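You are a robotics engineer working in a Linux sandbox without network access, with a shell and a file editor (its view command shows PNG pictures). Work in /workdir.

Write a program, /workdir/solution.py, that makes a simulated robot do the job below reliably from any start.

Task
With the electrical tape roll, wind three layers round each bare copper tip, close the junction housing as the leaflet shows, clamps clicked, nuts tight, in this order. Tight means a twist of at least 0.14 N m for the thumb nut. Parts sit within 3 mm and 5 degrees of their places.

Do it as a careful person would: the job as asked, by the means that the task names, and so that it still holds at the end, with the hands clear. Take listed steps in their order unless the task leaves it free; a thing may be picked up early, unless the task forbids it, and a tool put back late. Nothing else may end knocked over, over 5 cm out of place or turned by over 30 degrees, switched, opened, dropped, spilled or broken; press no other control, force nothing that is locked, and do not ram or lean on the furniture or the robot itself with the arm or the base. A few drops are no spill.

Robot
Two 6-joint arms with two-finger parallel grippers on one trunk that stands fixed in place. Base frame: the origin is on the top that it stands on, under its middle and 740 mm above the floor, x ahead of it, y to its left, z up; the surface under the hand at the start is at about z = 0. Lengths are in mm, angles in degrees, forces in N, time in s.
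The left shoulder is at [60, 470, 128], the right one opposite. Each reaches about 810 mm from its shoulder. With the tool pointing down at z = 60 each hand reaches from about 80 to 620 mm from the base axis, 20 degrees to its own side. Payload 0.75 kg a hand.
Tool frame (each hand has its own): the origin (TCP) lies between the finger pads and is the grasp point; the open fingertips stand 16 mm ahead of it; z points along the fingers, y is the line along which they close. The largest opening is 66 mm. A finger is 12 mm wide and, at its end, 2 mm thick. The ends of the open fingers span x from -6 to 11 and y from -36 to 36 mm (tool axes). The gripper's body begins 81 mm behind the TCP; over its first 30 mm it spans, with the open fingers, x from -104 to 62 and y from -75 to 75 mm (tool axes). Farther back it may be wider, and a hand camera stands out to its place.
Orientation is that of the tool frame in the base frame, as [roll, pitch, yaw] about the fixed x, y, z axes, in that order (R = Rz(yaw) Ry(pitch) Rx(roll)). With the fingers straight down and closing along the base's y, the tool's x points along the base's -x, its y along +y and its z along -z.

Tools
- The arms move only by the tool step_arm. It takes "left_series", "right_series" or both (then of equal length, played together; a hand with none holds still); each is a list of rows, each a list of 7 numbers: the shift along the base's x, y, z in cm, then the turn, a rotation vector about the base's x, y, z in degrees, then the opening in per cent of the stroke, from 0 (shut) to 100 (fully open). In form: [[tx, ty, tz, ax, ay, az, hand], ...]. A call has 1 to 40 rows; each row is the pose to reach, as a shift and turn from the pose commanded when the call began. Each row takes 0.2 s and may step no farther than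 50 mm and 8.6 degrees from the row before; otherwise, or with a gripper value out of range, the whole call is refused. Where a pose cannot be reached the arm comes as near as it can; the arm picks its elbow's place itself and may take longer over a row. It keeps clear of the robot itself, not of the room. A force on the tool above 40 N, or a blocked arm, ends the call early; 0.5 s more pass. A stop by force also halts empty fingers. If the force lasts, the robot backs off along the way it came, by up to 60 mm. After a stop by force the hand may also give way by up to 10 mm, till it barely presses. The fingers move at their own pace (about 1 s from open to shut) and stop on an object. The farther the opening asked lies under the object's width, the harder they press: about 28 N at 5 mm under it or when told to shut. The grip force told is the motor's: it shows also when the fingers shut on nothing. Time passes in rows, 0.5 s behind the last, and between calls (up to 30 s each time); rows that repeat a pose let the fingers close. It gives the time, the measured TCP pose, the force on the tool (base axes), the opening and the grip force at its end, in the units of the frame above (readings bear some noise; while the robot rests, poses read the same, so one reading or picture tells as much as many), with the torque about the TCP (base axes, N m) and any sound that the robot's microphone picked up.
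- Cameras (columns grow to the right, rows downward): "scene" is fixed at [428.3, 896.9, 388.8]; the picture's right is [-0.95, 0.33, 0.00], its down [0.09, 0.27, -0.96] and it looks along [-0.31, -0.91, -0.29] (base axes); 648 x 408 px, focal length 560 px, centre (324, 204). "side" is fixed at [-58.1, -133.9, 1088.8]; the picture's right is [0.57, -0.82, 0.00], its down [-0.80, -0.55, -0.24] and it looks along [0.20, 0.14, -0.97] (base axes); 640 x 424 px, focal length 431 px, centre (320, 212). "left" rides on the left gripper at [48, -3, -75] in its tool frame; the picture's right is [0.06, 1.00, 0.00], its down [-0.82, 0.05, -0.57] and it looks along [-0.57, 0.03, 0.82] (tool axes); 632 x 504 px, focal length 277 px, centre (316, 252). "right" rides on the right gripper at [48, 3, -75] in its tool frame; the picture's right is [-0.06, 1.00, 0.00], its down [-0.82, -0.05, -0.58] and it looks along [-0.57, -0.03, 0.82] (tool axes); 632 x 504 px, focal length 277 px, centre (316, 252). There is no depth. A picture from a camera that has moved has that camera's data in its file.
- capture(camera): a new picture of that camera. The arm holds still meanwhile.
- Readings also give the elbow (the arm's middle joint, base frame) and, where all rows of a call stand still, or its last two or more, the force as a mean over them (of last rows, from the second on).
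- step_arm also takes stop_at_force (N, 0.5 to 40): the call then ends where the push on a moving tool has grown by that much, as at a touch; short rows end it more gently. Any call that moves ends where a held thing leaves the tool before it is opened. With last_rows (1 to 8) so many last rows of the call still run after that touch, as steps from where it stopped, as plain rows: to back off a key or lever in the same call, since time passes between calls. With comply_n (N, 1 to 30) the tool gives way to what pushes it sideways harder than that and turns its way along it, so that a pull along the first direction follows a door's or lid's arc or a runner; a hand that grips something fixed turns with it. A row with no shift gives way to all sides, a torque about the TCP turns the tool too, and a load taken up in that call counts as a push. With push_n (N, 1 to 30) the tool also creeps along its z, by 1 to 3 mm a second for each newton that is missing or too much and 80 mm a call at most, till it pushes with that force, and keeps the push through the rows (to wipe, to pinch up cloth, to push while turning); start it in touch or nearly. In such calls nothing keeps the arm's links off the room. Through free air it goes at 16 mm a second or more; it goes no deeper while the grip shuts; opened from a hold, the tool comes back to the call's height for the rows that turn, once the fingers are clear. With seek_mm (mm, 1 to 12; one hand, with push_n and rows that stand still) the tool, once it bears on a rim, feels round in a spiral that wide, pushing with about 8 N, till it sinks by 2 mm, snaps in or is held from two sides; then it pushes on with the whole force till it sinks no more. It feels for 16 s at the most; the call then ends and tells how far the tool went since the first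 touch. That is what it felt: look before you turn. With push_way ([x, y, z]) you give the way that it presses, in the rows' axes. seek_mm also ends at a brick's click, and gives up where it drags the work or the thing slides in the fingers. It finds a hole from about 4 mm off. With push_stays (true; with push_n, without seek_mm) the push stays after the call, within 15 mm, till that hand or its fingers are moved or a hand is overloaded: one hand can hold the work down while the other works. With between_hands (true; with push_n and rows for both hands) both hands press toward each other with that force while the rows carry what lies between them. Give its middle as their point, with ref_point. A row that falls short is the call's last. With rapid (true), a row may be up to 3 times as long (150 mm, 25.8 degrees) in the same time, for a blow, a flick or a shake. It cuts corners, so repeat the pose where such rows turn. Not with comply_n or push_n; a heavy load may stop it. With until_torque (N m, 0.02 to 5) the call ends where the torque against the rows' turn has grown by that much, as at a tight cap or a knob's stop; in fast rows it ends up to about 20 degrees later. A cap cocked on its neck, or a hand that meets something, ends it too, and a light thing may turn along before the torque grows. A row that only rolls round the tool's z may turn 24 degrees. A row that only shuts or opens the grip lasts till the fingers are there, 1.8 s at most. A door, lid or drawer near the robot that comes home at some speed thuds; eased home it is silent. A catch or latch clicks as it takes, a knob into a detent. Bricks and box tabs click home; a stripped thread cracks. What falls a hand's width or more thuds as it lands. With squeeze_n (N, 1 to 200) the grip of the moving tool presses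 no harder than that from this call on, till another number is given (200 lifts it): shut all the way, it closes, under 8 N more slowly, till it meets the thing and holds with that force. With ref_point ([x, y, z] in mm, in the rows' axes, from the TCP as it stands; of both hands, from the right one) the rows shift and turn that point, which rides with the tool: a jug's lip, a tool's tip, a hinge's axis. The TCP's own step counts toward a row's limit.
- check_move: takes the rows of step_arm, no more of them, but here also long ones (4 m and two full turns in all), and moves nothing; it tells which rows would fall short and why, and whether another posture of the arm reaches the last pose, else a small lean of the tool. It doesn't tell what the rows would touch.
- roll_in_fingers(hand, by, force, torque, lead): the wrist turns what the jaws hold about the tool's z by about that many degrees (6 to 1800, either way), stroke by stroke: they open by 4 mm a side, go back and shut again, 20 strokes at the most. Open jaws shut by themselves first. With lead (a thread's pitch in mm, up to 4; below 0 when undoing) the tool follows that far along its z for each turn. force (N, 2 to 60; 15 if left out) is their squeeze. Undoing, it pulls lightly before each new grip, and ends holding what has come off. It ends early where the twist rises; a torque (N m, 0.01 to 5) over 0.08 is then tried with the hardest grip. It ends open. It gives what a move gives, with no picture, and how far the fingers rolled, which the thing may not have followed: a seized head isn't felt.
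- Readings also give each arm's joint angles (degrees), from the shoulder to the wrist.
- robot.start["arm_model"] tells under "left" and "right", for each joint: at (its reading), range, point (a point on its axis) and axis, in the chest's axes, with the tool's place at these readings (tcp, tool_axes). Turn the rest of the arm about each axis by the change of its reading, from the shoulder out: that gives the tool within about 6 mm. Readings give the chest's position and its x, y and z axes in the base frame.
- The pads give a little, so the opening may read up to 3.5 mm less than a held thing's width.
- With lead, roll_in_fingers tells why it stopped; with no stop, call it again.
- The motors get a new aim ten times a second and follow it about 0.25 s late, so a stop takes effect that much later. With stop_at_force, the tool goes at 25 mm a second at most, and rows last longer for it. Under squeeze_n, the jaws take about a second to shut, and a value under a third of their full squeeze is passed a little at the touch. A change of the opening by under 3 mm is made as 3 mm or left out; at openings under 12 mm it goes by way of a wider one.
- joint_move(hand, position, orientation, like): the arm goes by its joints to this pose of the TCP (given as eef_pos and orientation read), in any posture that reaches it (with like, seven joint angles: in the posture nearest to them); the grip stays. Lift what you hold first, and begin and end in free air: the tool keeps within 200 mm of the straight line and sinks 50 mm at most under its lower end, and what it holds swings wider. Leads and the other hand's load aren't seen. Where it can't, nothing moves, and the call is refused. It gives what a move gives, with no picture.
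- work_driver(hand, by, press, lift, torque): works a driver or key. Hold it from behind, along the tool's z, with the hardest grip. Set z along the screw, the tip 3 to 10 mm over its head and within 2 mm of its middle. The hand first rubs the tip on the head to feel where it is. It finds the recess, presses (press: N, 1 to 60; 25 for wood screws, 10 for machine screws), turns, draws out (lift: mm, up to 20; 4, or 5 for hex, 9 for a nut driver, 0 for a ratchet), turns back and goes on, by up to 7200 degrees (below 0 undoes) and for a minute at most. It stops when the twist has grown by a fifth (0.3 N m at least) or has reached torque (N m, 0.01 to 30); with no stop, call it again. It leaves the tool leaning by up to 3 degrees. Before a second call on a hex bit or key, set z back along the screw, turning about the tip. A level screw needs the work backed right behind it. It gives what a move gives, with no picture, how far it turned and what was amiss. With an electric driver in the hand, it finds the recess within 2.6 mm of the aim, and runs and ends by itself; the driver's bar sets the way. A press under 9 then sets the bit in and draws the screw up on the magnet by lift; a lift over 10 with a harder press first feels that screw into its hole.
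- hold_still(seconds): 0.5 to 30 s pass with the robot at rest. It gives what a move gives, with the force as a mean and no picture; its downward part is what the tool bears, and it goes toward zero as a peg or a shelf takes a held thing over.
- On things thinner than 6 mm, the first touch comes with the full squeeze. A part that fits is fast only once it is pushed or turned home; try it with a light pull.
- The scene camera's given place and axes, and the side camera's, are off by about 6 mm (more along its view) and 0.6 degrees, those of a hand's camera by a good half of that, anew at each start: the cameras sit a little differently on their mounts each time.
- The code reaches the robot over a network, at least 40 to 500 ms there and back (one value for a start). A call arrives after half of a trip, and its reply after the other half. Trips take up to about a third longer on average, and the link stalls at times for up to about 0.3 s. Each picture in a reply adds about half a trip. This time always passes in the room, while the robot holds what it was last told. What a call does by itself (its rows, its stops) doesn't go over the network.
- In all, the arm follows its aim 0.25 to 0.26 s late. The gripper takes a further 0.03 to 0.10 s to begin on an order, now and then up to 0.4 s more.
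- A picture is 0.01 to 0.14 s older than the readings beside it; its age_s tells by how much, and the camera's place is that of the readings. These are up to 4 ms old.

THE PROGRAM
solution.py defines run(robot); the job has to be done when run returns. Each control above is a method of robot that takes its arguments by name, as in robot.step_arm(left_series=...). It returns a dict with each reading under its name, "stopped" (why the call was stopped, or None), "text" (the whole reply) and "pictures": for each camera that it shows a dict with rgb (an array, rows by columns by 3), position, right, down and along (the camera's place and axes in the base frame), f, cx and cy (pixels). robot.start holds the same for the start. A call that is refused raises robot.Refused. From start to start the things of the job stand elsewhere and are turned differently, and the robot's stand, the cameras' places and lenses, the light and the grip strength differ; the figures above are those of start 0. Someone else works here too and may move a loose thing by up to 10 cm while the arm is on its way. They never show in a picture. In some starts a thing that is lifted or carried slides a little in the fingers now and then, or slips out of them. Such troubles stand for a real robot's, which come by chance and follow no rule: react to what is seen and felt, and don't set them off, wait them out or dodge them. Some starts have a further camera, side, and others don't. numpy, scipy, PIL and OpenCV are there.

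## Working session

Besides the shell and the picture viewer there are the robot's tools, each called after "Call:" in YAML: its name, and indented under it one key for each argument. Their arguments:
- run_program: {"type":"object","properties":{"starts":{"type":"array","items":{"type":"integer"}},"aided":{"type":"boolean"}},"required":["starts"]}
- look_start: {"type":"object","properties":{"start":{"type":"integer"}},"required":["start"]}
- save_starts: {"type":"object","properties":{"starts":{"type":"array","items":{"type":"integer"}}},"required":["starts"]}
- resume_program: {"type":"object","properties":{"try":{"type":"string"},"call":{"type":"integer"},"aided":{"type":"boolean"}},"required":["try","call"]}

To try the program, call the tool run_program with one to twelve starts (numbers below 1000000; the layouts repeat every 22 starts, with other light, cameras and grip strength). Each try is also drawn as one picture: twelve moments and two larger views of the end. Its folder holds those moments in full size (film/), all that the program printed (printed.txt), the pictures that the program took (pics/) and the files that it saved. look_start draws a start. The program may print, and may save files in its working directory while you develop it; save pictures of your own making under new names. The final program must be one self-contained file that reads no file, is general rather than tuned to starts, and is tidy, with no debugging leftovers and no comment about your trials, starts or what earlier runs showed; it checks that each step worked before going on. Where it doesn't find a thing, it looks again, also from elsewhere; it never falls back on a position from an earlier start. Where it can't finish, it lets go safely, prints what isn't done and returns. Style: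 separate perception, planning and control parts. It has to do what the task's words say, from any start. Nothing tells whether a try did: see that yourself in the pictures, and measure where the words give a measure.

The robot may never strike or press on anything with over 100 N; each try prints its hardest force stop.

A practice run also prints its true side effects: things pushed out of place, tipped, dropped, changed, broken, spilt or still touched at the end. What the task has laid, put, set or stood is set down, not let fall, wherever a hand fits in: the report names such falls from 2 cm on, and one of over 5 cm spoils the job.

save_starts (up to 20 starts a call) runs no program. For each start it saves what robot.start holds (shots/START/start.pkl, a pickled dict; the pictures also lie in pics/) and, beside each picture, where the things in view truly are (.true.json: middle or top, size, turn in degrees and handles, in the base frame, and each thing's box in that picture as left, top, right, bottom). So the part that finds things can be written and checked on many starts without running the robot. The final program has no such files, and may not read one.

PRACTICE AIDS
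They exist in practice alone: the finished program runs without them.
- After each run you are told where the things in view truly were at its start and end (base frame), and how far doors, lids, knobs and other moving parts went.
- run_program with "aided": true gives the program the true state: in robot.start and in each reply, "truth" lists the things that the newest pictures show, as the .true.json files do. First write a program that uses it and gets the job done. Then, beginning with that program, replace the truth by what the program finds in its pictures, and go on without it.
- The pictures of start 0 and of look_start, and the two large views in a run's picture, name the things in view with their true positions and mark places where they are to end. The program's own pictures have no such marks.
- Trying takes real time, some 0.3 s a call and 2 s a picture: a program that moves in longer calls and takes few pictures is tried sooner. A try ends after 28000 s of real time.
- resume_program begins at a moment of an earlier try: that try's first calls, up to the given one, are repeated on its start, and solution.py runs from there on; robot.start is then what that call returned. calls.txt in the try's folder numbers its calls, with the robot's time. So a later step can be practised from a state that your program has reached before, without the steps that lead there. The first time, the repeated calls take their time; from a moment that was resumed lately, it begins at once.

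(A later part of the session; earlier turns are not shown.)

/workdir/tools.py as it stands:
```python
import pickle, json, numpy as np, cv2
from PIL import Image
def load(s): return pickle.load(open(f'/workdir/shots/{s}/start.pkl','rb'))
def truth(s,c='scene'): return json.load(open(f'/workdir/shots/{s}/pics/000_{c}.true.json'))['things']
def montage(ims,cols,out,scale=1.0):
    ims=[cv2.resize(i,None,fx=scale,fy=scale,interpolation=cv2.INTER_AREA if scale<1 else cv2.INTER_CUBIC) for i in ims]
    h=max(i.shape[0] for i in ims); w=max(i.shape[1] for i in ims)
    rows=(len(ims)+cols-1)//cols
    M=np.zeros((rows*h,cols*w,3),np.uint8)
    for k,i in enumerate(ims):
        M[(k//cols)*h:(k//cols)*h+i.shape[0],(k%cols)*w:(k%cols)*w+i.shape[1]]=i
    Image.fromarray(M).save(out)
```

View /workdir/pics/m1.png

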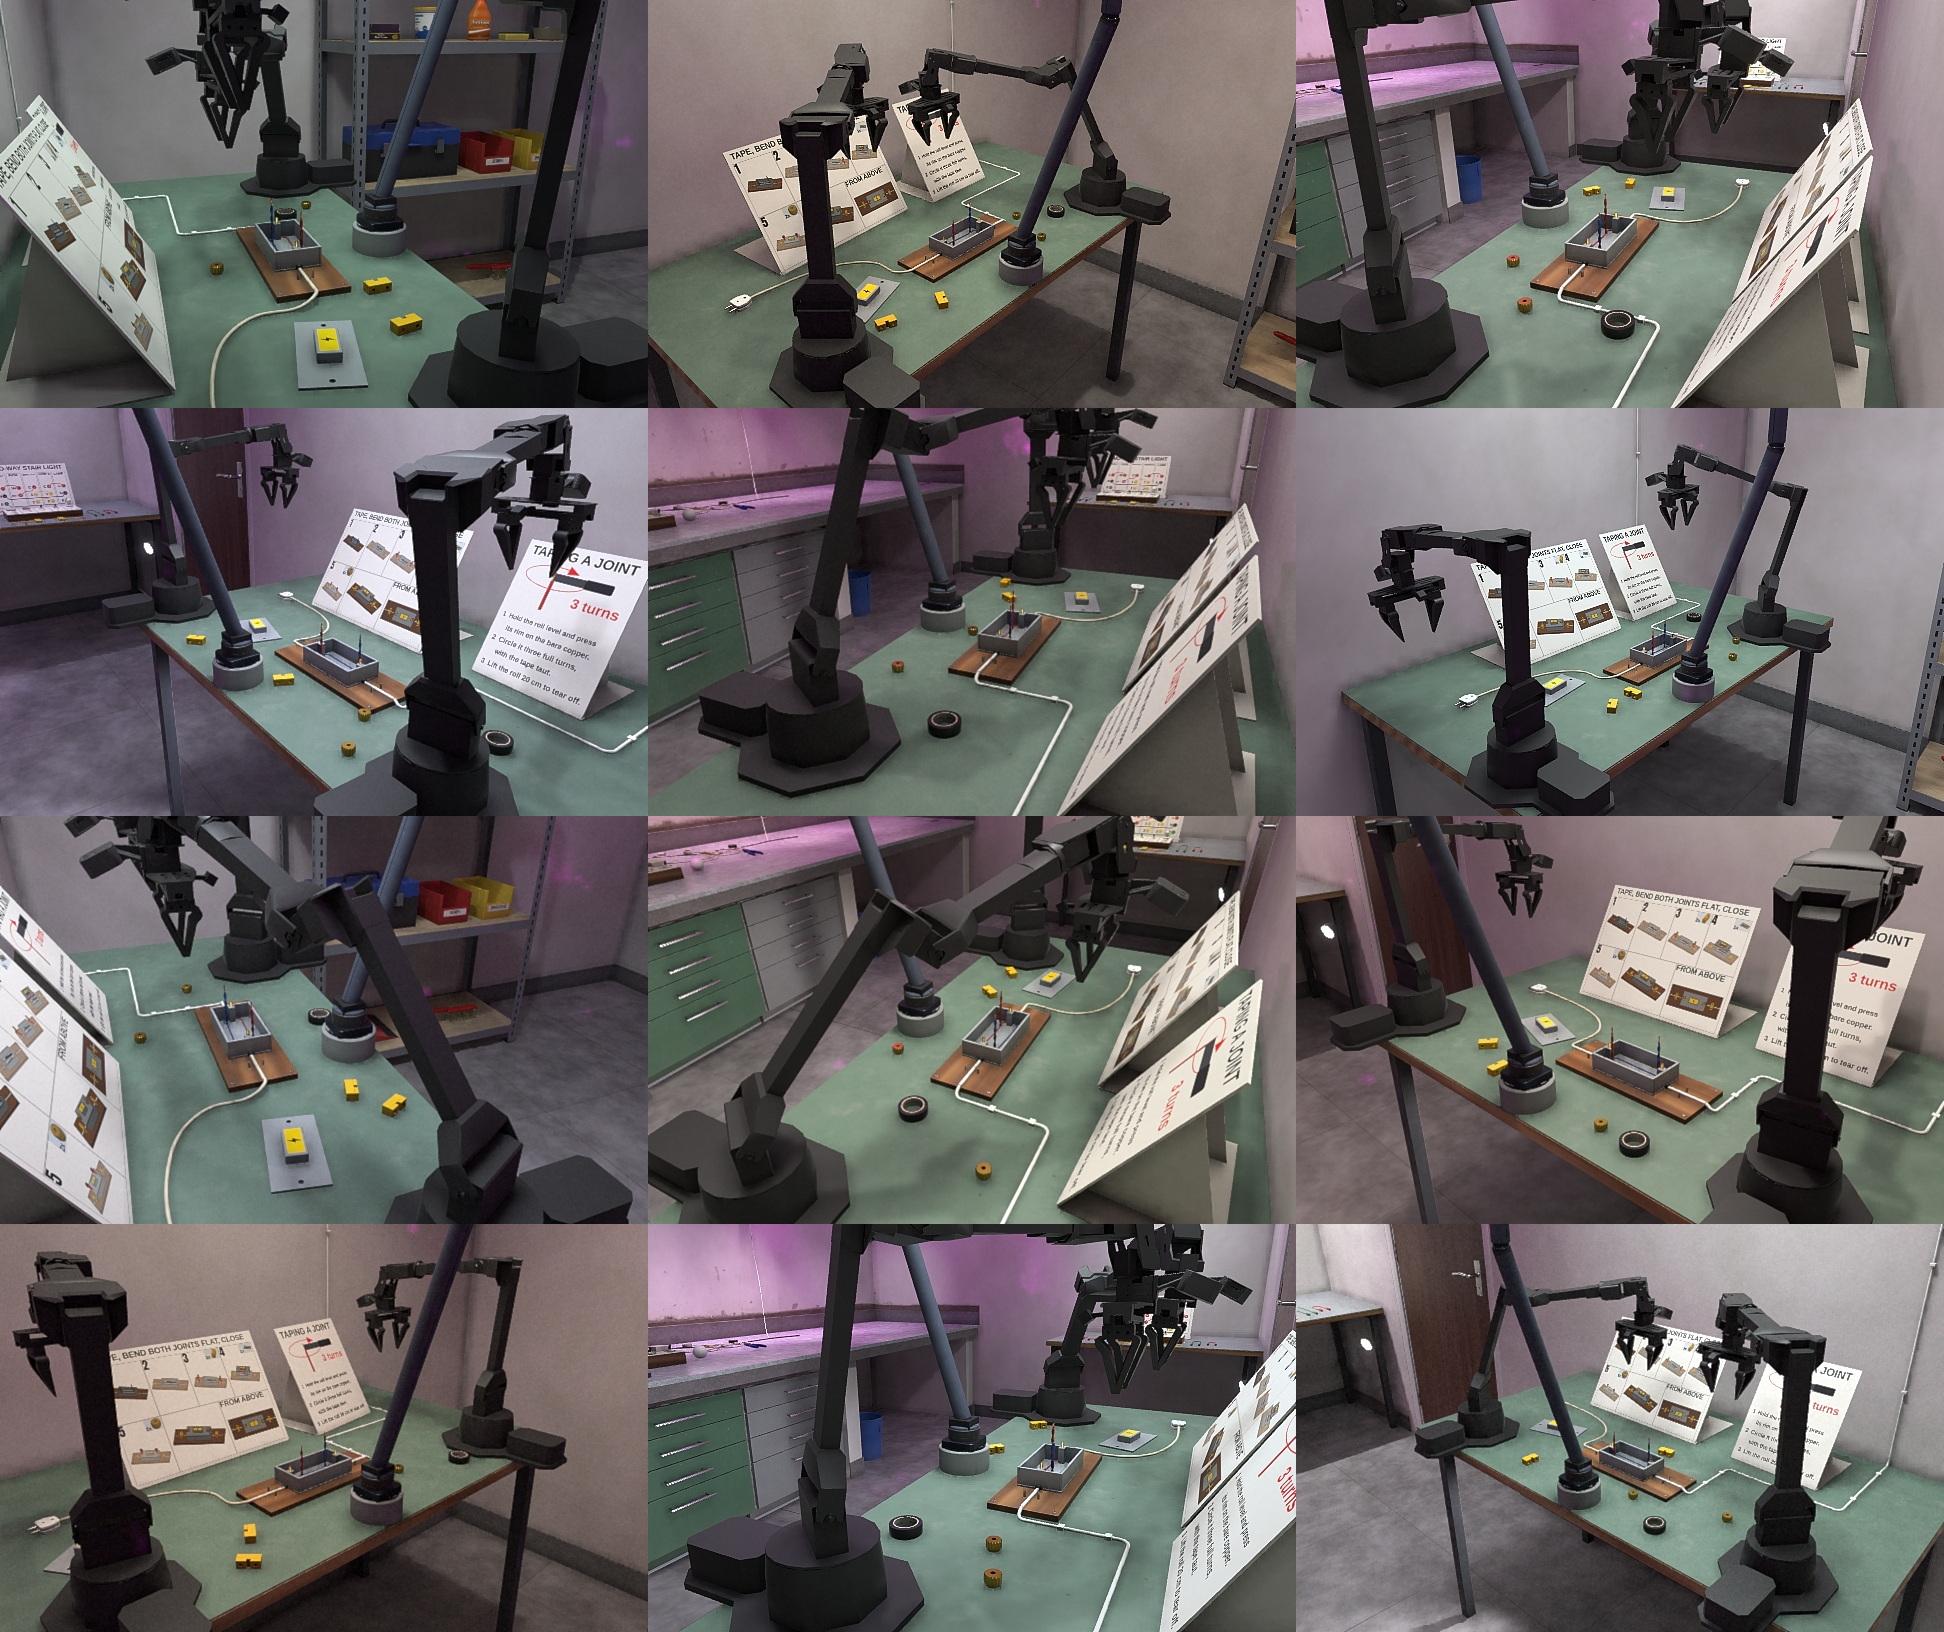

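```bash
cd /workdir; mkdir -p dev; cat > dev/base0.py <<'EOF'
import numpy as np, pickle, time
from scipy.spatial.transform import Rotation as Rot
def rpy(a): return Rot.from_euler('xyz',a,degrees=True).as_matrix()
def rv(v): return Rot.from_rotvec(np.radians(v)).as_matrix()
def tov(R): return np.degrees(Rot.from_matrix(R).as_rotvec())
DOWN=np.diag([-1.,1,-1])
def down(yaw=0,pitch=0,roll=0): return rv([0,0,yaw])@rv([0,pitch,0])@rv([roll,0,0])@DOWN
LOG=[]
class Arm:
    def __init__(s,robot,h):
        s.r=robot;s.h=h;s.last=robot.start
        s.p=np.array(s.last[h+'_eef_pos'],float);s.R=rpy(s.last[h+'_orientation']);s.g=100
    def pose(s): return np.array(s.last[s.h+'_eef_pos'],float),rpy(s.last[s.h+'_orientation'])
    def move(s,p,R=None,g=None,step=30,hold=1,**kw):
        p=np.array(p,float);R=s.R if R is None else R; g=s.g if g is None else g
        d=p-s.p;w=tov(R@s.R.T)
        n=int(max(1,np.ceil(np.linalg.norm(d)/step),np.ceil(np.linalg.norm(w)/8)))
        rows=[[*(d*k/n/10),*(w*k/n),g] for k in range(1,n+1)]
        rows+=[rows[-1]]*hold
        rows=[[float(x) for x in r] for r in rows]
        s.last=s.r.step_arm(**{s.h+'_series':rows},**kw)
        s.p=p;s.R=R;s.g=g
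        pm,Rm=s.pose()
        print(s.h,'cmd',np.round(p,1),'err',np.round(pm-p,1),np.round(tov(Rm@R.T),1),'F',s.last[s.h+'_ft_force'],s.last['stopped'],list(s.last['pictures']))
        return s.last
    def cap(s,c=None):
        r=s.r.capture(camera=c or s.h); LOG.append(r); return r
EOF
cat dev/base0.py > solution.py; cat >> solution.py <<'EOF'
def run(robot):
    L=Arm(robot,'left');R=Arm(robot,'right')
    r=R.move([280,-250,260],down(0,-20)); print(r['text']); print(r.keys())
    r=R.cap(); print(r['text'])
    L.move([290,200,250],down(0,-35));L.cap()
    L.move([330,230,230],down(0,-45));L.cap()
    L.move([330,60,230],down(0,-45));L.cap()
    L.move([330,230,140],down(0,-45));L.cap()
    L.move([330,60,140],down(0,-45));L.cap()
    R.move([330,-240,200],down(0,-45));R.cap()
    R.move([250,-240,200],down(0,0))
    L.move([170,0,150],down(0,20));L.cap()
    L.move([170,0,110],down(0,0));L.cap()
    L.move([170,110,70],down(0,0));L.cap()
    L.move([200,310,70],down(0,0));L.cap()
    L.move([90,167,40],down(0,0));L.cap()
    L.move([100,190,40],down(90,0));L.cap()
    R.move([130,-220,40],down(0,0));R.cap()
    R.move([200,-110,100],down(0,0));R.cap()
    R.move([200,-110,80],down(90,0));R.cap()
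    R.move([200,-110,130],down(90,0))
    R.move([300,19,130],down(0,0))
    R.move([300,19,40],down(0,0));R.cap()
    pickle.dump(LOG,open('log.pkl','wb'))
EOF
```

```text
(no output)
```

Call:
run_program:
  starts: [0]
  aided: true

```text
start 0: the program ran to its end; ended at 46 s after 37 calls; force stops 3, the hardest at 50 N; side effects: none; picture: runs/003_start0/film.png
truly, at the start (base frame, mm): electrical tape roll middle [120.0, -220.0, 9.0], turned 107.0 degrees; junction housing middle [180.0, 0.0, 29.0], turned -90.0 degrees; junction cover middle [213.0, 310.0, 10.0], turned -105.0 degrees; lead clamp middle [79.0, 167.0, 8.0], turned 93.0 degrees; thumb nut middle [306.0, 19.0, 8.0], turned -46.0 degrees; lead clamp middle [93.0, 289.0, 8.0], turned 99.0 degrees; thumb nut middle [56.0, -273.0, 8.0], turned -149.0 degrees; blue twisted joint middle [194.0, -45.0, 62.0], turned to 0.0 degrees (shut 0.0, open 90.0); red twisted joint middle [166.0, 45.0, 62.0], turned to 0.0 degrees (shut 0.0, open 90.0); leaflet middle [497.0, 123.0, 133.0], turned -90.0 degrees; jointed plug lead middle [310.0, 281.0, 5.0]; taping card middle [526.0, -235.0, 133.0], turned -88.0 degrees; dead lead plug middle [361.0, 490.0, 8.0], turned -175.0 degrees
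truly, at the end (base frame, mm): electrical tape roll middle [120.0, -220.0, 9.0], turned 107.0 degrees; junction housing middle [180.0, 0.0, 29.0], turned -90.0 degrees; junction cover middle [213.0, 310.0, 10.0], turned -105.0 degrees; lead clamp middle [79.0, 167.0, 8.0], turned 93.0 degrees; thumb nut middle [306.0, 19.0, 8.0], turned -46.0 degrees; lead clamp middle [93.0, 289.0, 8.0], turned 99.0 degrees; thumb nut middle [56.0, -273.0, 8.0], turned -149.0 degrees; red twisted joint middle [166.0, 45.0, 62.0], turned to -0.0 degrees (shut 0.0, open 90.0); blue twisted joint middle [194.0, -45.0, 62.0], turned to 0.0 degrees (shut 0.0, open 90.0); leaflet middle [497.0, 123.0, 133.0], turned -90.0 degrees; jointed plug lead middle [310.0, 281.0, 5.0]; taping card middle [526.0, -235.0, 133.0], turned -88.0 degrees
truly, parts that move: blue twisted joint turns from 0 (shut) to 90 (open) degrees: 0 at the start, 0 to 0 on the way, 0 at the end; red twisted joint turns from 0 (shut) to 90 (open) degrees: 0 at the start, 0 to 0 on the way, -0 at the end
', 'right_orientation', 'right_ft_force', 'right_moment', 'right_finger_gap', 'right_grip_force', 'right_joint angles', 'right_elbow', "right joints allow a turn about the tool's z of", 'chest position', 'chest axes', 'truth', 'pictures'])
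taken
left cmd [290. 200. 250.] err [-0.8  0.9  3.3] [ 0.2 -0.3 -0.3] F [1.0, -0.9, 2.9] None []
left cmd [330. 230. 230.] err [-1.5 -1.  -1.6] [ 0.6  0.1 -0.6] F [2.1, -3.2, 1.8] None []
left cmd [330.  60. 230.] err [-0.8  4.2 -2.3] [ 0.8 -0.2  0.2] F [-1.9, 6.6, -2.8] None []
left cmd [330. 230. 140.] err [-3.4 -2.8 -3.2] [ 0.9 -0.  -0.7] F [2.0, -5.0, 0.4] None []
left cmd [330.  60. 140.] err [-0.9  5.7 -2.5] [ 0.7 -0.2  0.1] F [-1.6, 6.6, -0.8] None []
right cmd [ 330. -240.  200.] err [-0.8 -2.4  8.2] [ 0.7 -0.2  0.5] F [1.3, 1.0, 1.1] None []
right cmd [ 250. -240.  200.] err [-3.5 -2.6  4.4] [ 0.5 -0.2 -0.1] F [-2.6, -3.0, -1.9] None []
left cmd [170.   0. 150.] err [-3.6  3.2 -2. ] [ 0.8 -0.6 -0.1] F [-4.2, 8.1, -0.9] None []
left cmd [170.   0. 110.] err [ -0.1   2.5 -10.6] [ 1.1 -0.1 -0.3] F [2.5, -8.4, 0.5] None []
left cmd [170. 110.  70.] err [ -2.2 -40.6   8. ] [-4.3 -1.2  0.4] F [-1.0, 1.9, -2.7] stopped in row 5 (left hand): the force on the tool passed its limit at 49 N (the readings are from after the stop); the commanded pose is now the measured one []
left cmd [200. 310.  70.] err [ -31.8 -240.2    7.6] [-7.8 -1.7  0.3] F [-1.0, 1.0, -3.2] stopped in row 3 (left hand): the force on the tool passed its limit at 49 N (the readings are from after the stop); the commanded pose is now the measured one []
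left cmd [ 90. 167.  40.] err [  52.9 -129.3   27.7] [-3.8 -1.9  2. ] F [1.0, -3.2, 5.8] stopped in row 5 (left hand): the force on the tool passed its limit at 50 N (the readings are from after the stop); the commanded pose is now the measured one []
left cmd [100. 190.  40.] err [  51.3 -128.1   28.1] [ 3.3 -5.2  1.4] F [-2.2, 4.9, 0.4] None []
right cmd [ 130. -220.   40.] err [-3.1 -2.7  9. ] [ 1.3 -0.7 -0.2] F [1.7, -0.3, 2.0] None []
right cmd [ 200. -110.  100.] err [-6.5 -6.9  2.8] [ 0.2 -0.5  0. ] F [-2.7, -4.6, -1.7] None []
right cmd [ 200. -110.   80.] err [-3.9 -1.9  7.5] [ 0.5  1.5 -0.3] F [-0.5, 1.7, 1.2] None []
right cmd [ 200. -110.  130.] err [-5.5 -6.1 -6.6] [-1.2  2.2 -0.1] F [-0.2, 0.5, -3.6] None []
right cmd [300.  19. 130.] err [-6.9 -4.  -1.9] [-0.1 -0.2  0.4] F [-4.9, -9.5, -2.2] None []
right cmd [300.  19.  40.] err [-4.6 -0.5  4.2] [ 0.6 -0.5  0.4] F [0.2, 1.9, 2.2] None []
```

```bash
cd /workdir; ls runs/003_start0 runs/003_start0/pics; head -c 3500 runs/003_start0/printed.txt; cat runs/003_start0/calls.txt | head -10; python3 - <<'EOF'
from tools import *
import glob
fs=sorted(glob.glob('runs/003_start0/pics/*.png'))
fs=[f for f in fs if '000_' not in f]
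print(fs)
montage([np.array(Image.open(f).convert('RGB')) for f in fs[:9]],3,'pics/m1.png')
montage([np.array(Image.open(f).convert('RGB')) for f in fs[9:]],3,'pics/m2.png')
EOF
```

```text
runs/003_start0:
calls.txt
film
film.png
log.pkl
pics
printed.txt
solution.py

runs/003_start0/pics:
000_left.json
000_left.png
000_right.json
000_right.png
000_scene.json
000_scene.png
000_side.json
000_side.png
002_right.json
002_right.png
004_left.json
004_left.png
007_left.json
007_left.png
009_left.json
009_left.png
012_left.json
012_left.png
014_left.json
014_left.png
016_right.json
016_right.png
020_left.json
020_left.png
022_left.json
022_left.png
025_left.json
025_left.png
027_left.json
027_left.png
029_left.json
029_left.png
032_left.json
032_left.png
034_right.json
034_right.png
036_right.json
036_right.png
039_right.json
039_right.png
044_right.json
044_right.png
right cmd [ 280. -250.  260.] err [-1.8  3.8  5.9] [0.4 0.  0.4] F [1.3, 4.4, 3.4] None []
clock: 2.5
left_eef_pos: [307.8, 283.9, 325.3]
left_orientation: [179.4, -0.9, 179.8]
left_ft_force: [1.7, -1.2, 1.8]
left_moment: [0.05, 0.03, 0.06]
left_finger_gap: 66.1
left_grip_force: 0.0
left_joint angles: [36.8, -5.9, 0.0, 77.9, 0.1, 109.1, 36.7]
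left_elbow: [82.9, 453.0, 433.1]
right_eef_pos: [278.2, -246.2, 265.9]
right_orientation: [179.6, 20.0, -179.7]
right_ft_force: [1.3, 4.4, 3.4]
right_moment: [-0.02, 0.07, -0.05]
right_finger_gap: 66.1
right_grip_force: 0.2
right_joint angles: [56.0, -17.1, 0.0, 103.0, -16.3, 82.5, 56.1]
right_elbow: [43.0, -496.1, 431.9]
right joints allow a turn about the tool's z of: [120.0, -230.0]
chest position: [0.1, -0.1, 128.0]
chest axes: [[1.0, 0.0, 0.0], [0.0, 1.0, 0.0], [0.0, 0.0, 1.0]]
dict_keys(['stopped', 'text', 'clock', 'left_eef_pos', 'left_orientation', 'left_ft_force', 'left_moment', 'left_finger_gap', 'left_grip_force', 'left_joint angles', 'left_elbow', 'right_eef_pos', 'right_orientation', 'right_ft_force', 'right_moment', 'right_finger_gap', 'right_grip_force', 'right_joint angles', 'right_elbow', "right joints allow a turn about the tool's z of", 'chest position', 'chest axes', 'truth', 'pictures'])
taken
left cmd [290. 200. 250.] err [-0.8  0.9  3.3] [ 0.2 -0.3 -0.3] F [1.0, -0.9, 2.9] None []
left cmd [330. 230. 230.] err [-1.5 -1.  -1.6] [ 0.6  0.1 -0.6] F [2.1, -3.2, 1.8] None []
left cmd [330.  60. 230.] err [-0.8  4.2 -2.3] [ 0.8 -0.2  0.2] F [-1.9, 6.6, -2.8] None []
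left cmd [330. 230. 140.] err [-3.4 -2.8 -3.2] [ 0.9 -0.  -0.7] F [2.0, -5.0, 0.4] None []
left cmd [330.  60. 140.] err [-0.9  5.7 -2.5] [ 0.7 -0.2  0.1] F [-1.6, 6.6, -0.8] None []
right cmd [ 330. -240.  200.] err [-0.8 -2.4  8.2] [ 0.7 -0.2  0.5] F [1.3, 1.0, 1.1] None []
right cmd [ 250. -240.  200.] err [-3.5 -2.6  4.4] [ 0.5 -0.2 -0.1] F [-2.6, -3.0, -1.9] None []
left cmd [170.   0. 150.] err [-3.6  3.2 -2. ] [ 0.8 -0.6 -0.1] F [-4.2, 8.1, -0.9] None []
left cmd [170.   0. 110.] err [ -0.1   2.5 -10.6] [ 1.1 -0.1 -0.3] F [2.5, -8.4, 0.5] None []
left cmd [170. 110.  70.] err [ -2.2 -40.6   8. ] [-4.3 -1.2  0.4] F [-1.0, 1.9, -2.7] stopped in row 5 (left hand): the force on the tool passed its limit at 49 N (the readings are from after the stop); the commanded pose is now the measured one []
left cmd [200. 310.  70.] err [ -31.8 -240.2    7.6] [-7.8 -1.7  0.3] F [-1.0, 1.0, -3.2] stopped in row 3 (left hand): the force on the tool passed its limit at 49 N (the readings are from after the stop); the commanded pose is now the measured one []
left cmd [ 90. 167.  40.] err [  52.9 -129.3   27.7] [-3.8 -1.9  2. ] F [1.0, -3.2, 5.8] stopped in row 5 (left hand): the force on the tool passed its limit at 50 N (the readings are from after the stop); the commanded pose is now the measured one []
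left cmd [100. 190.  40.] err [  51.3 -128.1   28.1] [ 3.3 -5.2  1.4] F [-2.2, 4.9, 0.4] None []
right cmd [ 130. -220.   40.] err [-3.1 -2.7  9. ] [ 1.3 -0.7 -0.2] F [1.7, -0.3, 2.0] None []
right cmd [ 200. -110.  100.] err [-6.5 -6.9  2.8] [ 0.2 -0.5  0. ] F [-2.7, -4.6, -1.7] None []
right cmd [ 200. -110.   80.] err [-3.9 -1.9  7.5] [ 0.5  1.5 -0.3] F [-0.5, 1.7, 1.2] None []
right cmd [ 200. -110.  130.] err [-5.5 -6.1 -6.6] [-1.2  2.2 -0.1] F [-0.2, 0.5, -3.6] None []
right cmd [300.  19. 130.] err [-6.9 -4.  -1.9] [-0.1 -0.2  0.4] F [-4.9, -9.5, -2.2] None []
right cmd [300.  19.  40.] err [-4.6 -0.5  4.2] [ 0.6 -0.5  0.4]1 2.5 s step_arm
2 2.6 s capture
3 4.7 s step_arm
4 4.8 s capture
5 6.2 s step_arm
6 6.4 s capture
7 8.6 s step_arm
8 8.8 s capture
9 11.2 s step_arm
10 11.4 s capture
['runs/003_start0/pics/002_right.png', 'runs/003_start0/pics/004_left.png', 'runs/003_start0/pics/007_left.png', 'runs/003_start0/pics/009_left.png', 'runs/003_start0/pics/012_left.png', 'runs/003_start0/pics/014_left.png', 'runs/003_start0/pics/016_right.png', 'runs/003_start0/pics/020_left.png', 'runs/003_start0/pics/022_left.png', 'runs/003_start0/pics/025_left.png', 'runs/003_start0/pics/027_left.png', 'runs/003_start0/pics/029_left.png', 'runs/003_start0/pics/032_left.png', 'runs/003_start0/pics/034_right.png', 'runs/003_start0/pics/036_right.png', 'runs/003_start0/pics/039_right.png', 'runs/003_start0/pics/044_right.png']
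```

View /workdir/pics/m1.png

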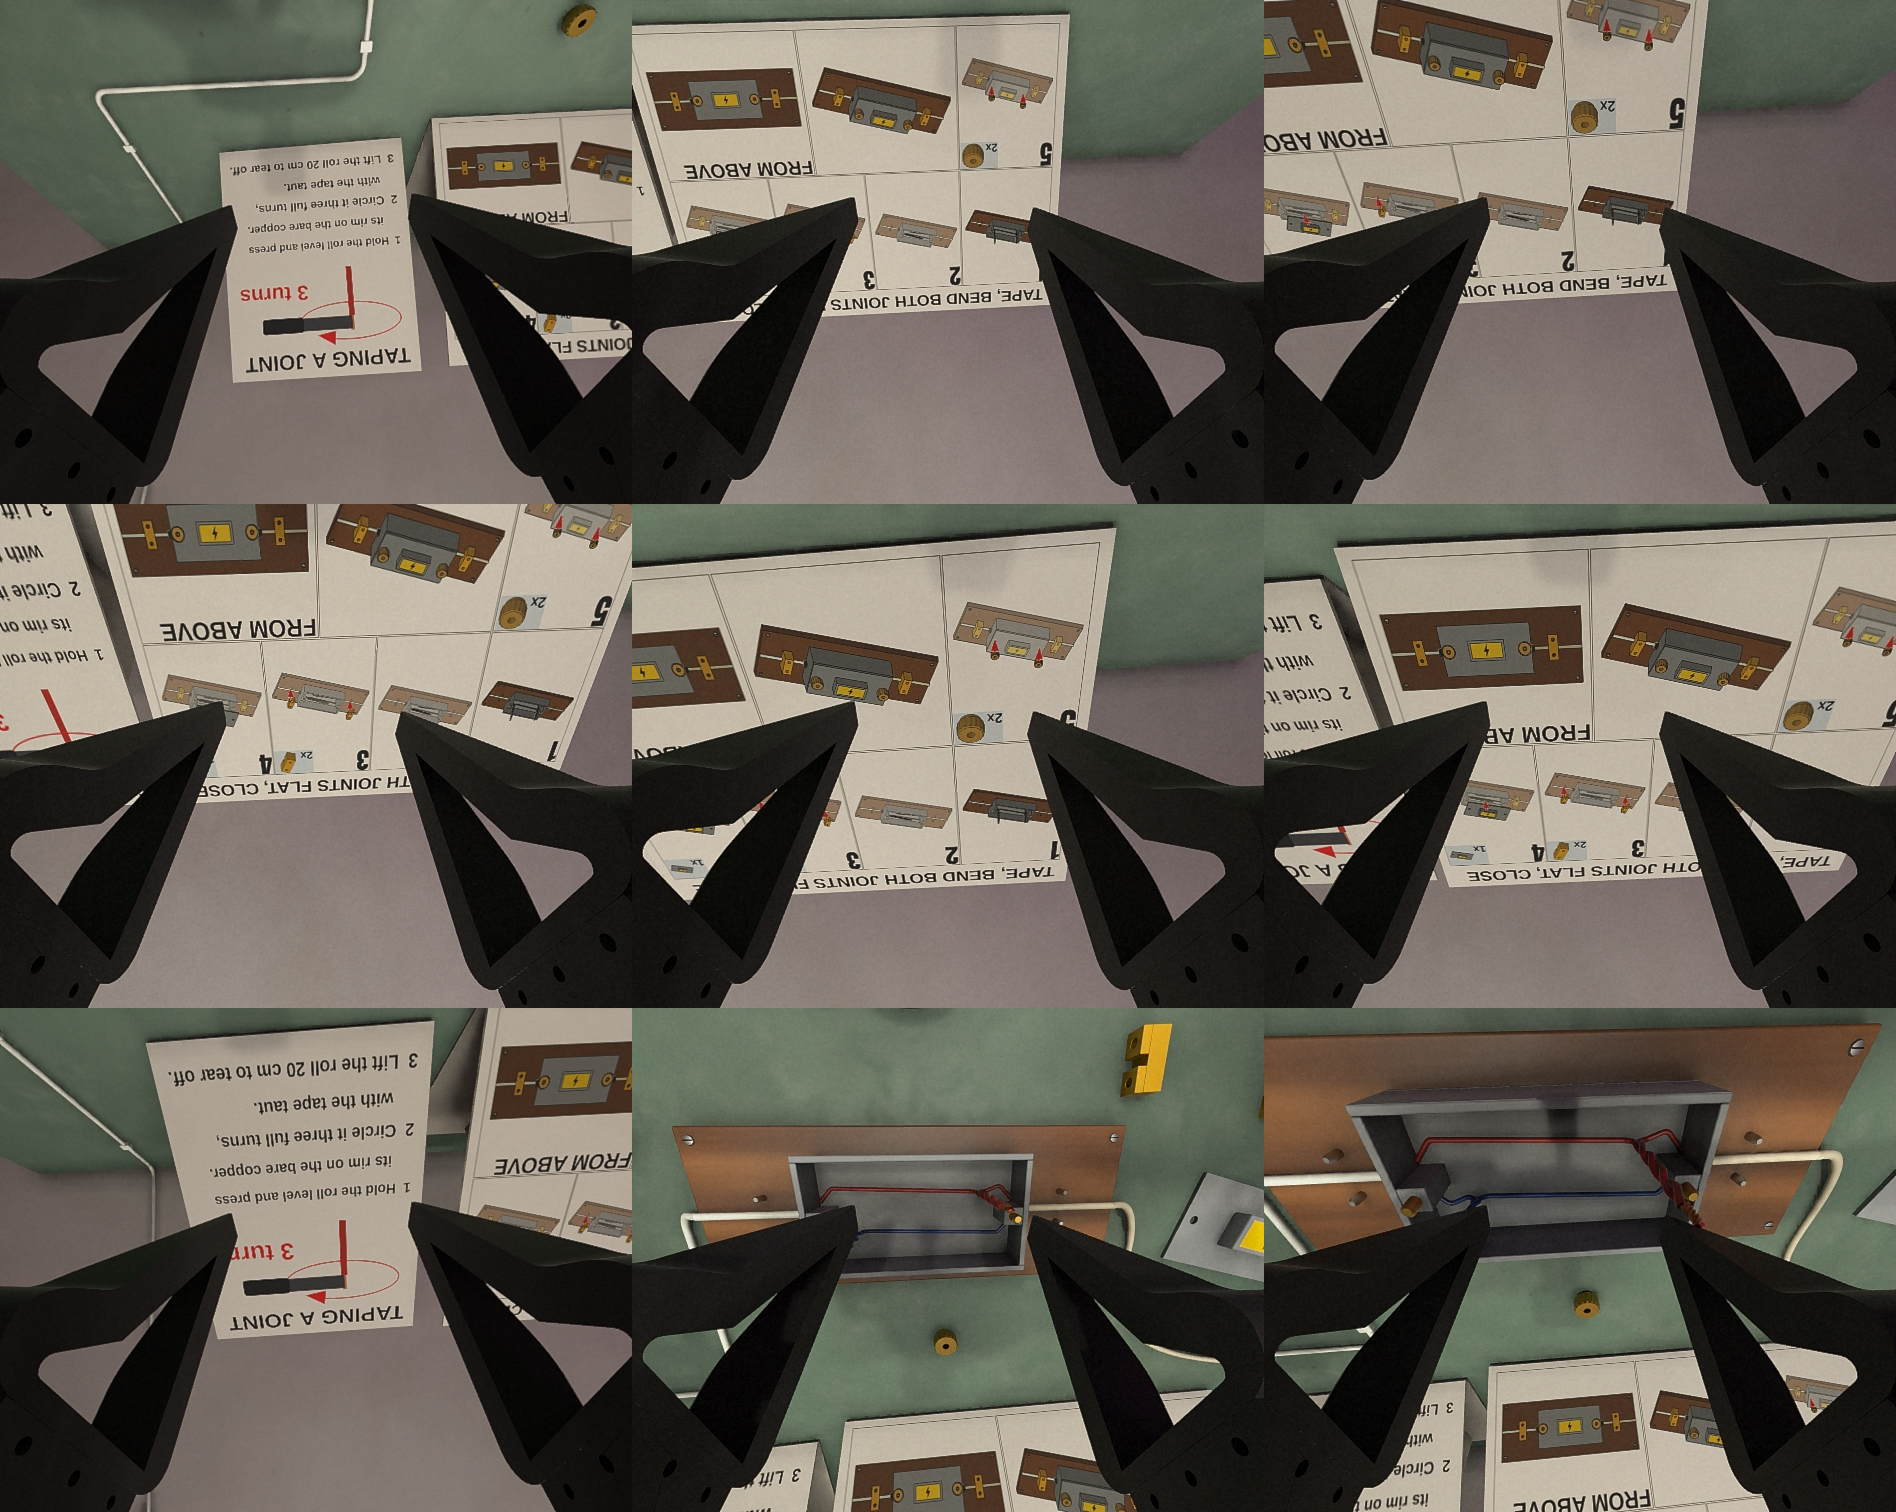

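View /workdir/pics/m2.png

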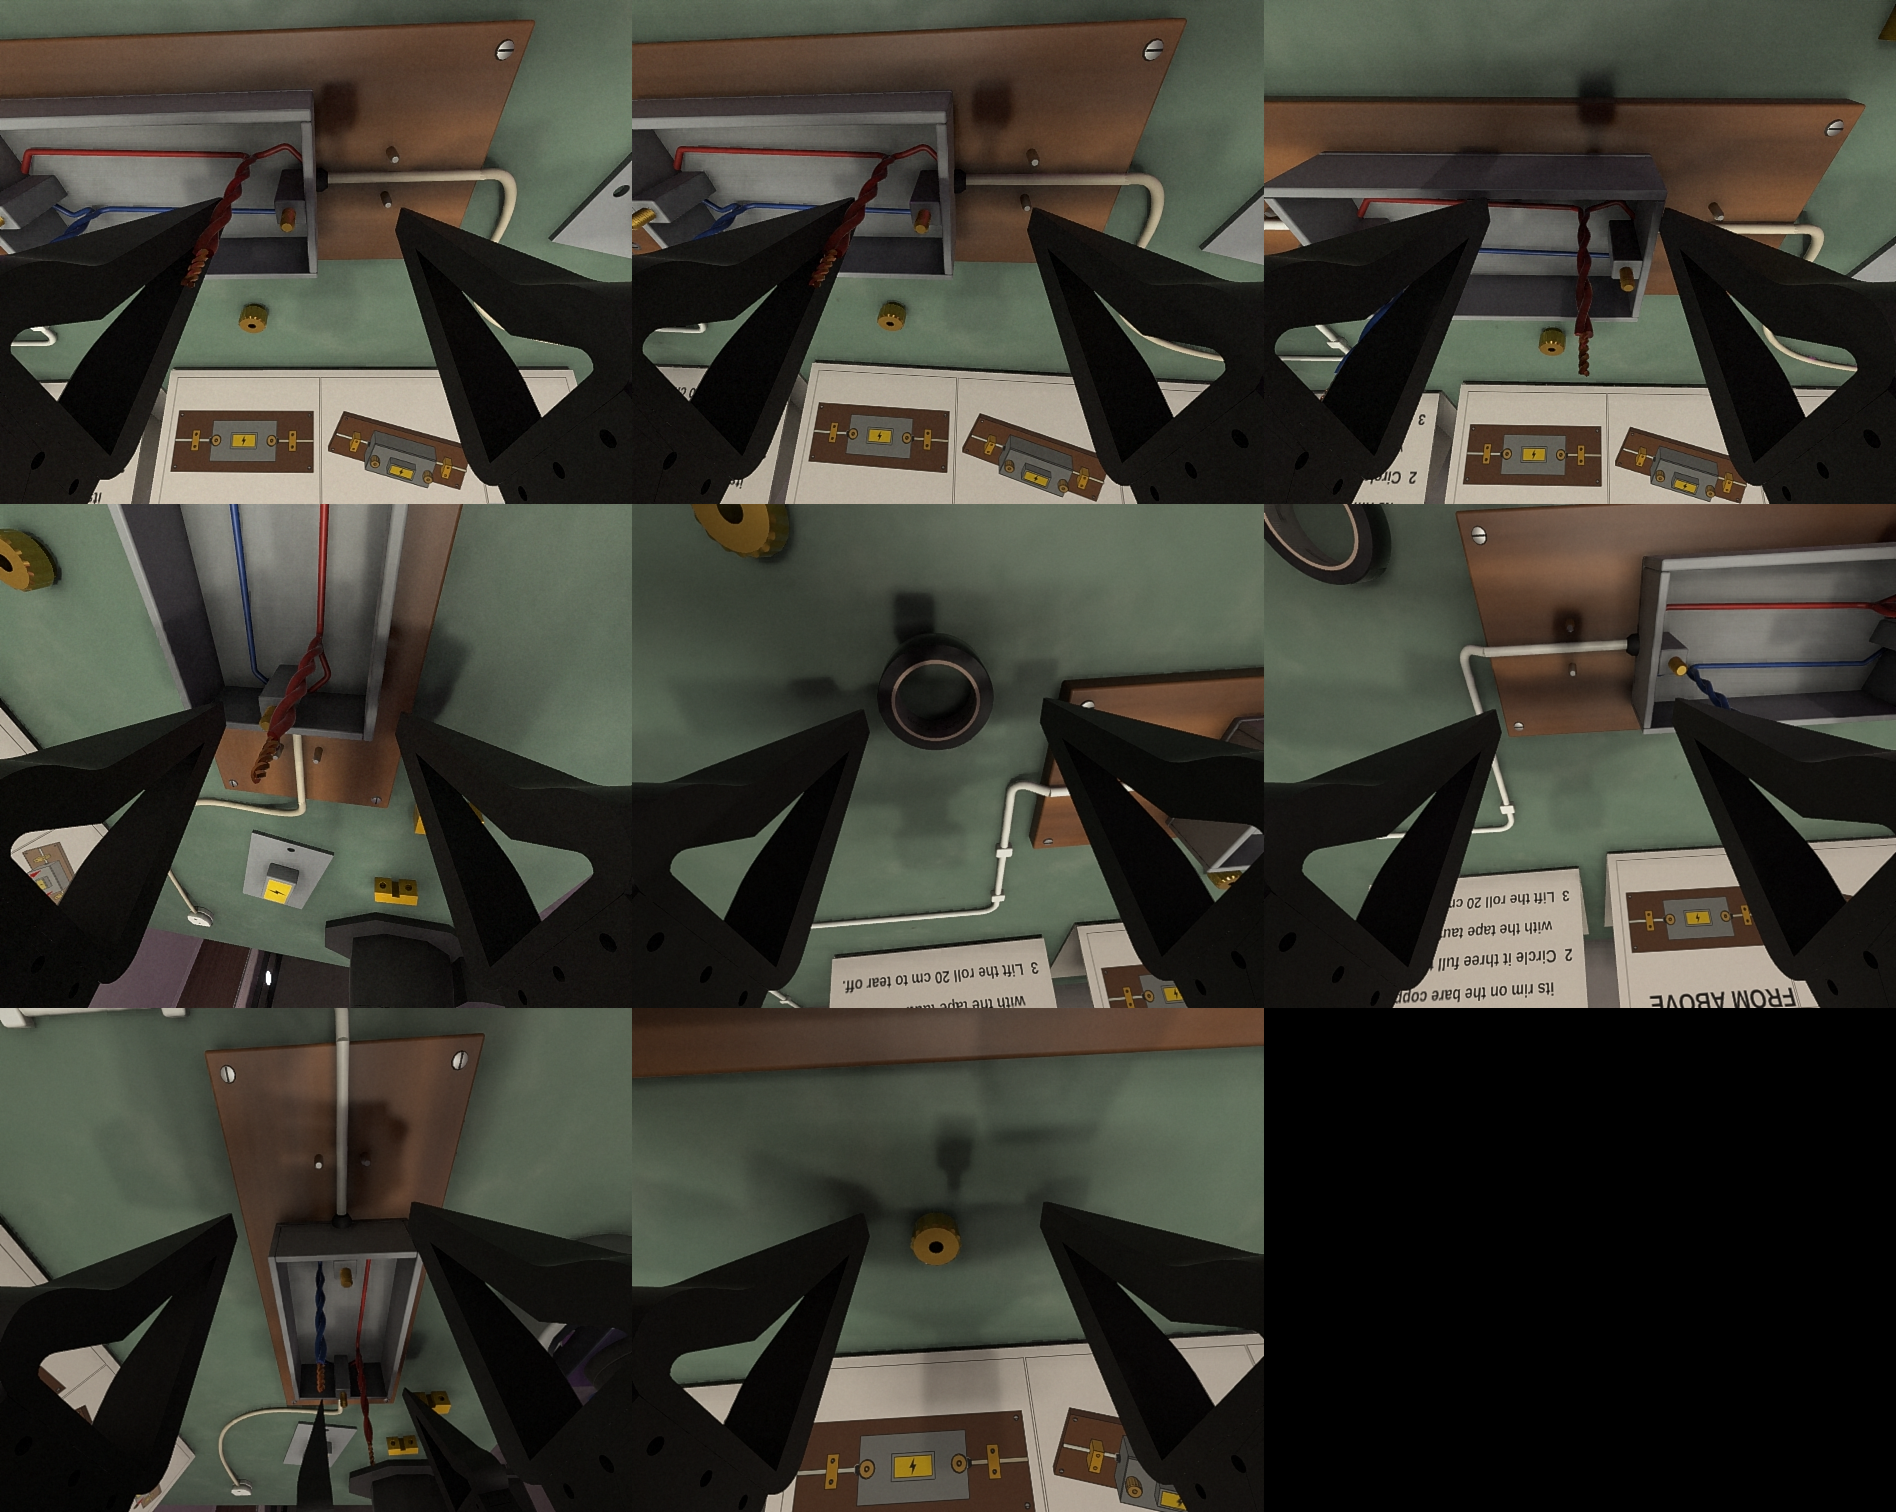

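```bash
cd /workdir; cat dev/base0.py > solution.py; cat >> solution.py <<'EOF'
def run(robot):
    L=Arm(robot,'left');R=Arm(robot,'right')
    R.move([280,-300,260],down(0,0))
    # leaflet steps close
    L.move([380,250,260],down(0,-20));L.cap()
    L.move([380,100,260],down(0,-20));L.cap()
    L.move([250,250,200],down(0,0))
    for p,o in [([200,0,200],(0,10)),([200,40,160],(0,10)),([190,100,150],(0,10)),([180,140,100],(-90,0)),([180,120,60],(-90,0)),([180,150,100],(-90,-25)),([180,150,150],(-45,0)),([220,60,170],(-45,10))]:
        L.move(p,down(*o));L.cap()
    L.move([220,260,170],down(0,0))
    for p,o in [([230,310,110],(0,0)),([213,310,60],(-15,0)),([213,310,60],(-105,0)),([213,310,60],(75,0)),([200,310,60],(0,-25)),([110,190,90],(0,0)),([95,167,50],(0,0)),([85,167,45],(0,-30)),([85,167,50],(-90,0)),([85,167,90],(-150,0)),([85,167,50],(-170,0)),([85,167,50],(-170,-30)),([100,200,120],(-90,0))]:
        L.move(p,down(*o));L.cap()
    L.move([250,300,200],down(0,0))
    for p,o in [([200,0,200],(0,10)),([200,-40,160],(0,10)),([190,-100,150],(0,10)),([180,-140,100],(90,0)),([180,-120,60],(90,0)),([180,-150,100],(90,-25)),([180,-150,150],(45,0)),([220,-60,170],(45,10)),([120,0,150],(0,-30)),([150,-220,150],(0,0)),([130,-220,50],(0,0)),([120,-220,50],(0,-30)),([60,-273,45],(0,0)),([60,-273,45],(0,-30))]:
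        R.move(p,down(*o));R.cap()
    # look at the other gripper
    R.move([250,-150,200],down(0,0))
    R.move([250,-60,200],down(90,-55))
    L.move([250,130,170],down(0,0));R.cap()
    L.move([250,130,170],down(-90,0));R.cap()
    L.move([250,130,170],down(-90,0),g=0,hold=6);R.cap();L.cap()
    L.move([250,130,170],down(-90,0),g=35,hold=6);L.cap()
    L.move([250,130,170],down(-90,0),g=65,hold=6);L.cap()
    pickle.dump(LOG,open('log.pkl','wb'))
EOF
sed -i "s/print(s.h,'cmd'.*/print(s.h[0],np.round(p),np.round(pm-p,1),s.last['stopped'] or '') if s.last['stopped'] or np.linalg.norm(pm-p)>14 else 0/" solution.py
```

```text
(no output)
```

Call:
run_program:
  starts: [0]
  aided: true

```text
start 0: the program ran to its end; ended at 122 s after 91 calls; force stops 0; side effects: none; picture: runs/004_start0/film.png
truly, at the start (base frame, mm): electrical tape roll middle [120.0, -220.0, 9.0], turned 107.0 degrees; junction housing middle [180.0, 0.0, 29.0], turned -90.0 degrees; junction cover middle [213.0, 310.0, 10.0], turned -105.0 degrees; lead clamp middle [79.0, 167.0, 8.0], turned 93.0 degrees; thumb nut middle [306.0, 19.0, 8.0], turned -46.0 degrees; lead clamp middle [93.0, 289.0, 8.0], turned 99.0 degrees; thumb nut middle [56.0, -273.0, 8.0], turned -149.0 degrees; blue twisted joint middle [194.0, -45.0, 62.0], turned to 0.0 degrees (shut 0.0, open 90.0); red twisted joint middle [166.0, 45.0, 62.0], turned to 0.0 degrees (shut 0.0, open 90.0); leaflet middle [497.0, 123.0, 133.0], turned -90.0 degrees; jointed plug lead middle [310.0, 281.0, 5.0]; taping card middle [526.0, -235.0, 133.0], turned -88.0 degrees; dead lead plug middle [361.0, 490.0, 8.0], turned -175.0 degrees
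truly, at the end (base frame, mm): electrical tape roll middle [120.0, -220.0, 9.0], turned 107.0 degrees; junction housing middle [180.0, 0.0, 29.0], turned -90.0 degrees; junction cover middle [213.0, 310.0, 10.0], turned -105.0 degrees; lead clamp middle [79.0, 167.0, 8.0], turned 93.0 degrees; thumb nut middle [306.0, 19.0, 8.0], turned -46.0 degrees; lead clamp middle [93.0, 289.0, 8.0], turned 99.0 degrees; thumb nut middle [56.0, -273.0, 8.0], turned -149.0 degrees; blue twisted joint middle [194.0, -45.0, 62.0], turned to 0.0 degrees (shut 0.0, open 90.0); red twisted joint middle [166.0, 45.0, 62.0], turned to 0.0 degrees (shut 0.0, open 90.0); jointed plug lead middle [310.0, 281.0, 5.0]; leaflet middle [497.0, 123.0, 133.0], turned -90.0 degrees; taping card middle [526.0, -235.0, 133.0], turned -88.0 degrees; dead lead plug middle [361.0, 490.0, 8.0], turned -175.0 degrees
truly, parts that move: blue twisted joint turns from 0 (shut) to 90 (open) degrees: 0 at the start, 0 to 0 on the way, 0 at the end; red twisted joint turns from 0 (shut) to 90 (open) degrees: 0 at the start, 0 to 0 on the way, 0 at the end
```

```bash
cd /workdir; python3 - <<'EOF'
from tools import *
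L=pickle.load(open('runs/004_start0/log.pkl','rb'))
print(len(L)); print({k:v for k,v in L[0].items() if k not in('pictures','truth')})
ims=[]
for k,r in enumerate(L):
    c,p=list(r['pictures'].items())[0]
    im=p['rgb'].copy(); cv2.putText(im,f'{k} {c}',(5,495),0,0.8,(255,255,0),2); ims.append(im)
montage(ims[:12],3,'pics/m1.png');montage(ims[12:23],3,'pics/m2.png');montage(ims[31:],3,'pics/m3.png')
EOF
```

```text
43
{'stopped': None, 'text': 'taken', 'taken': ''}
```

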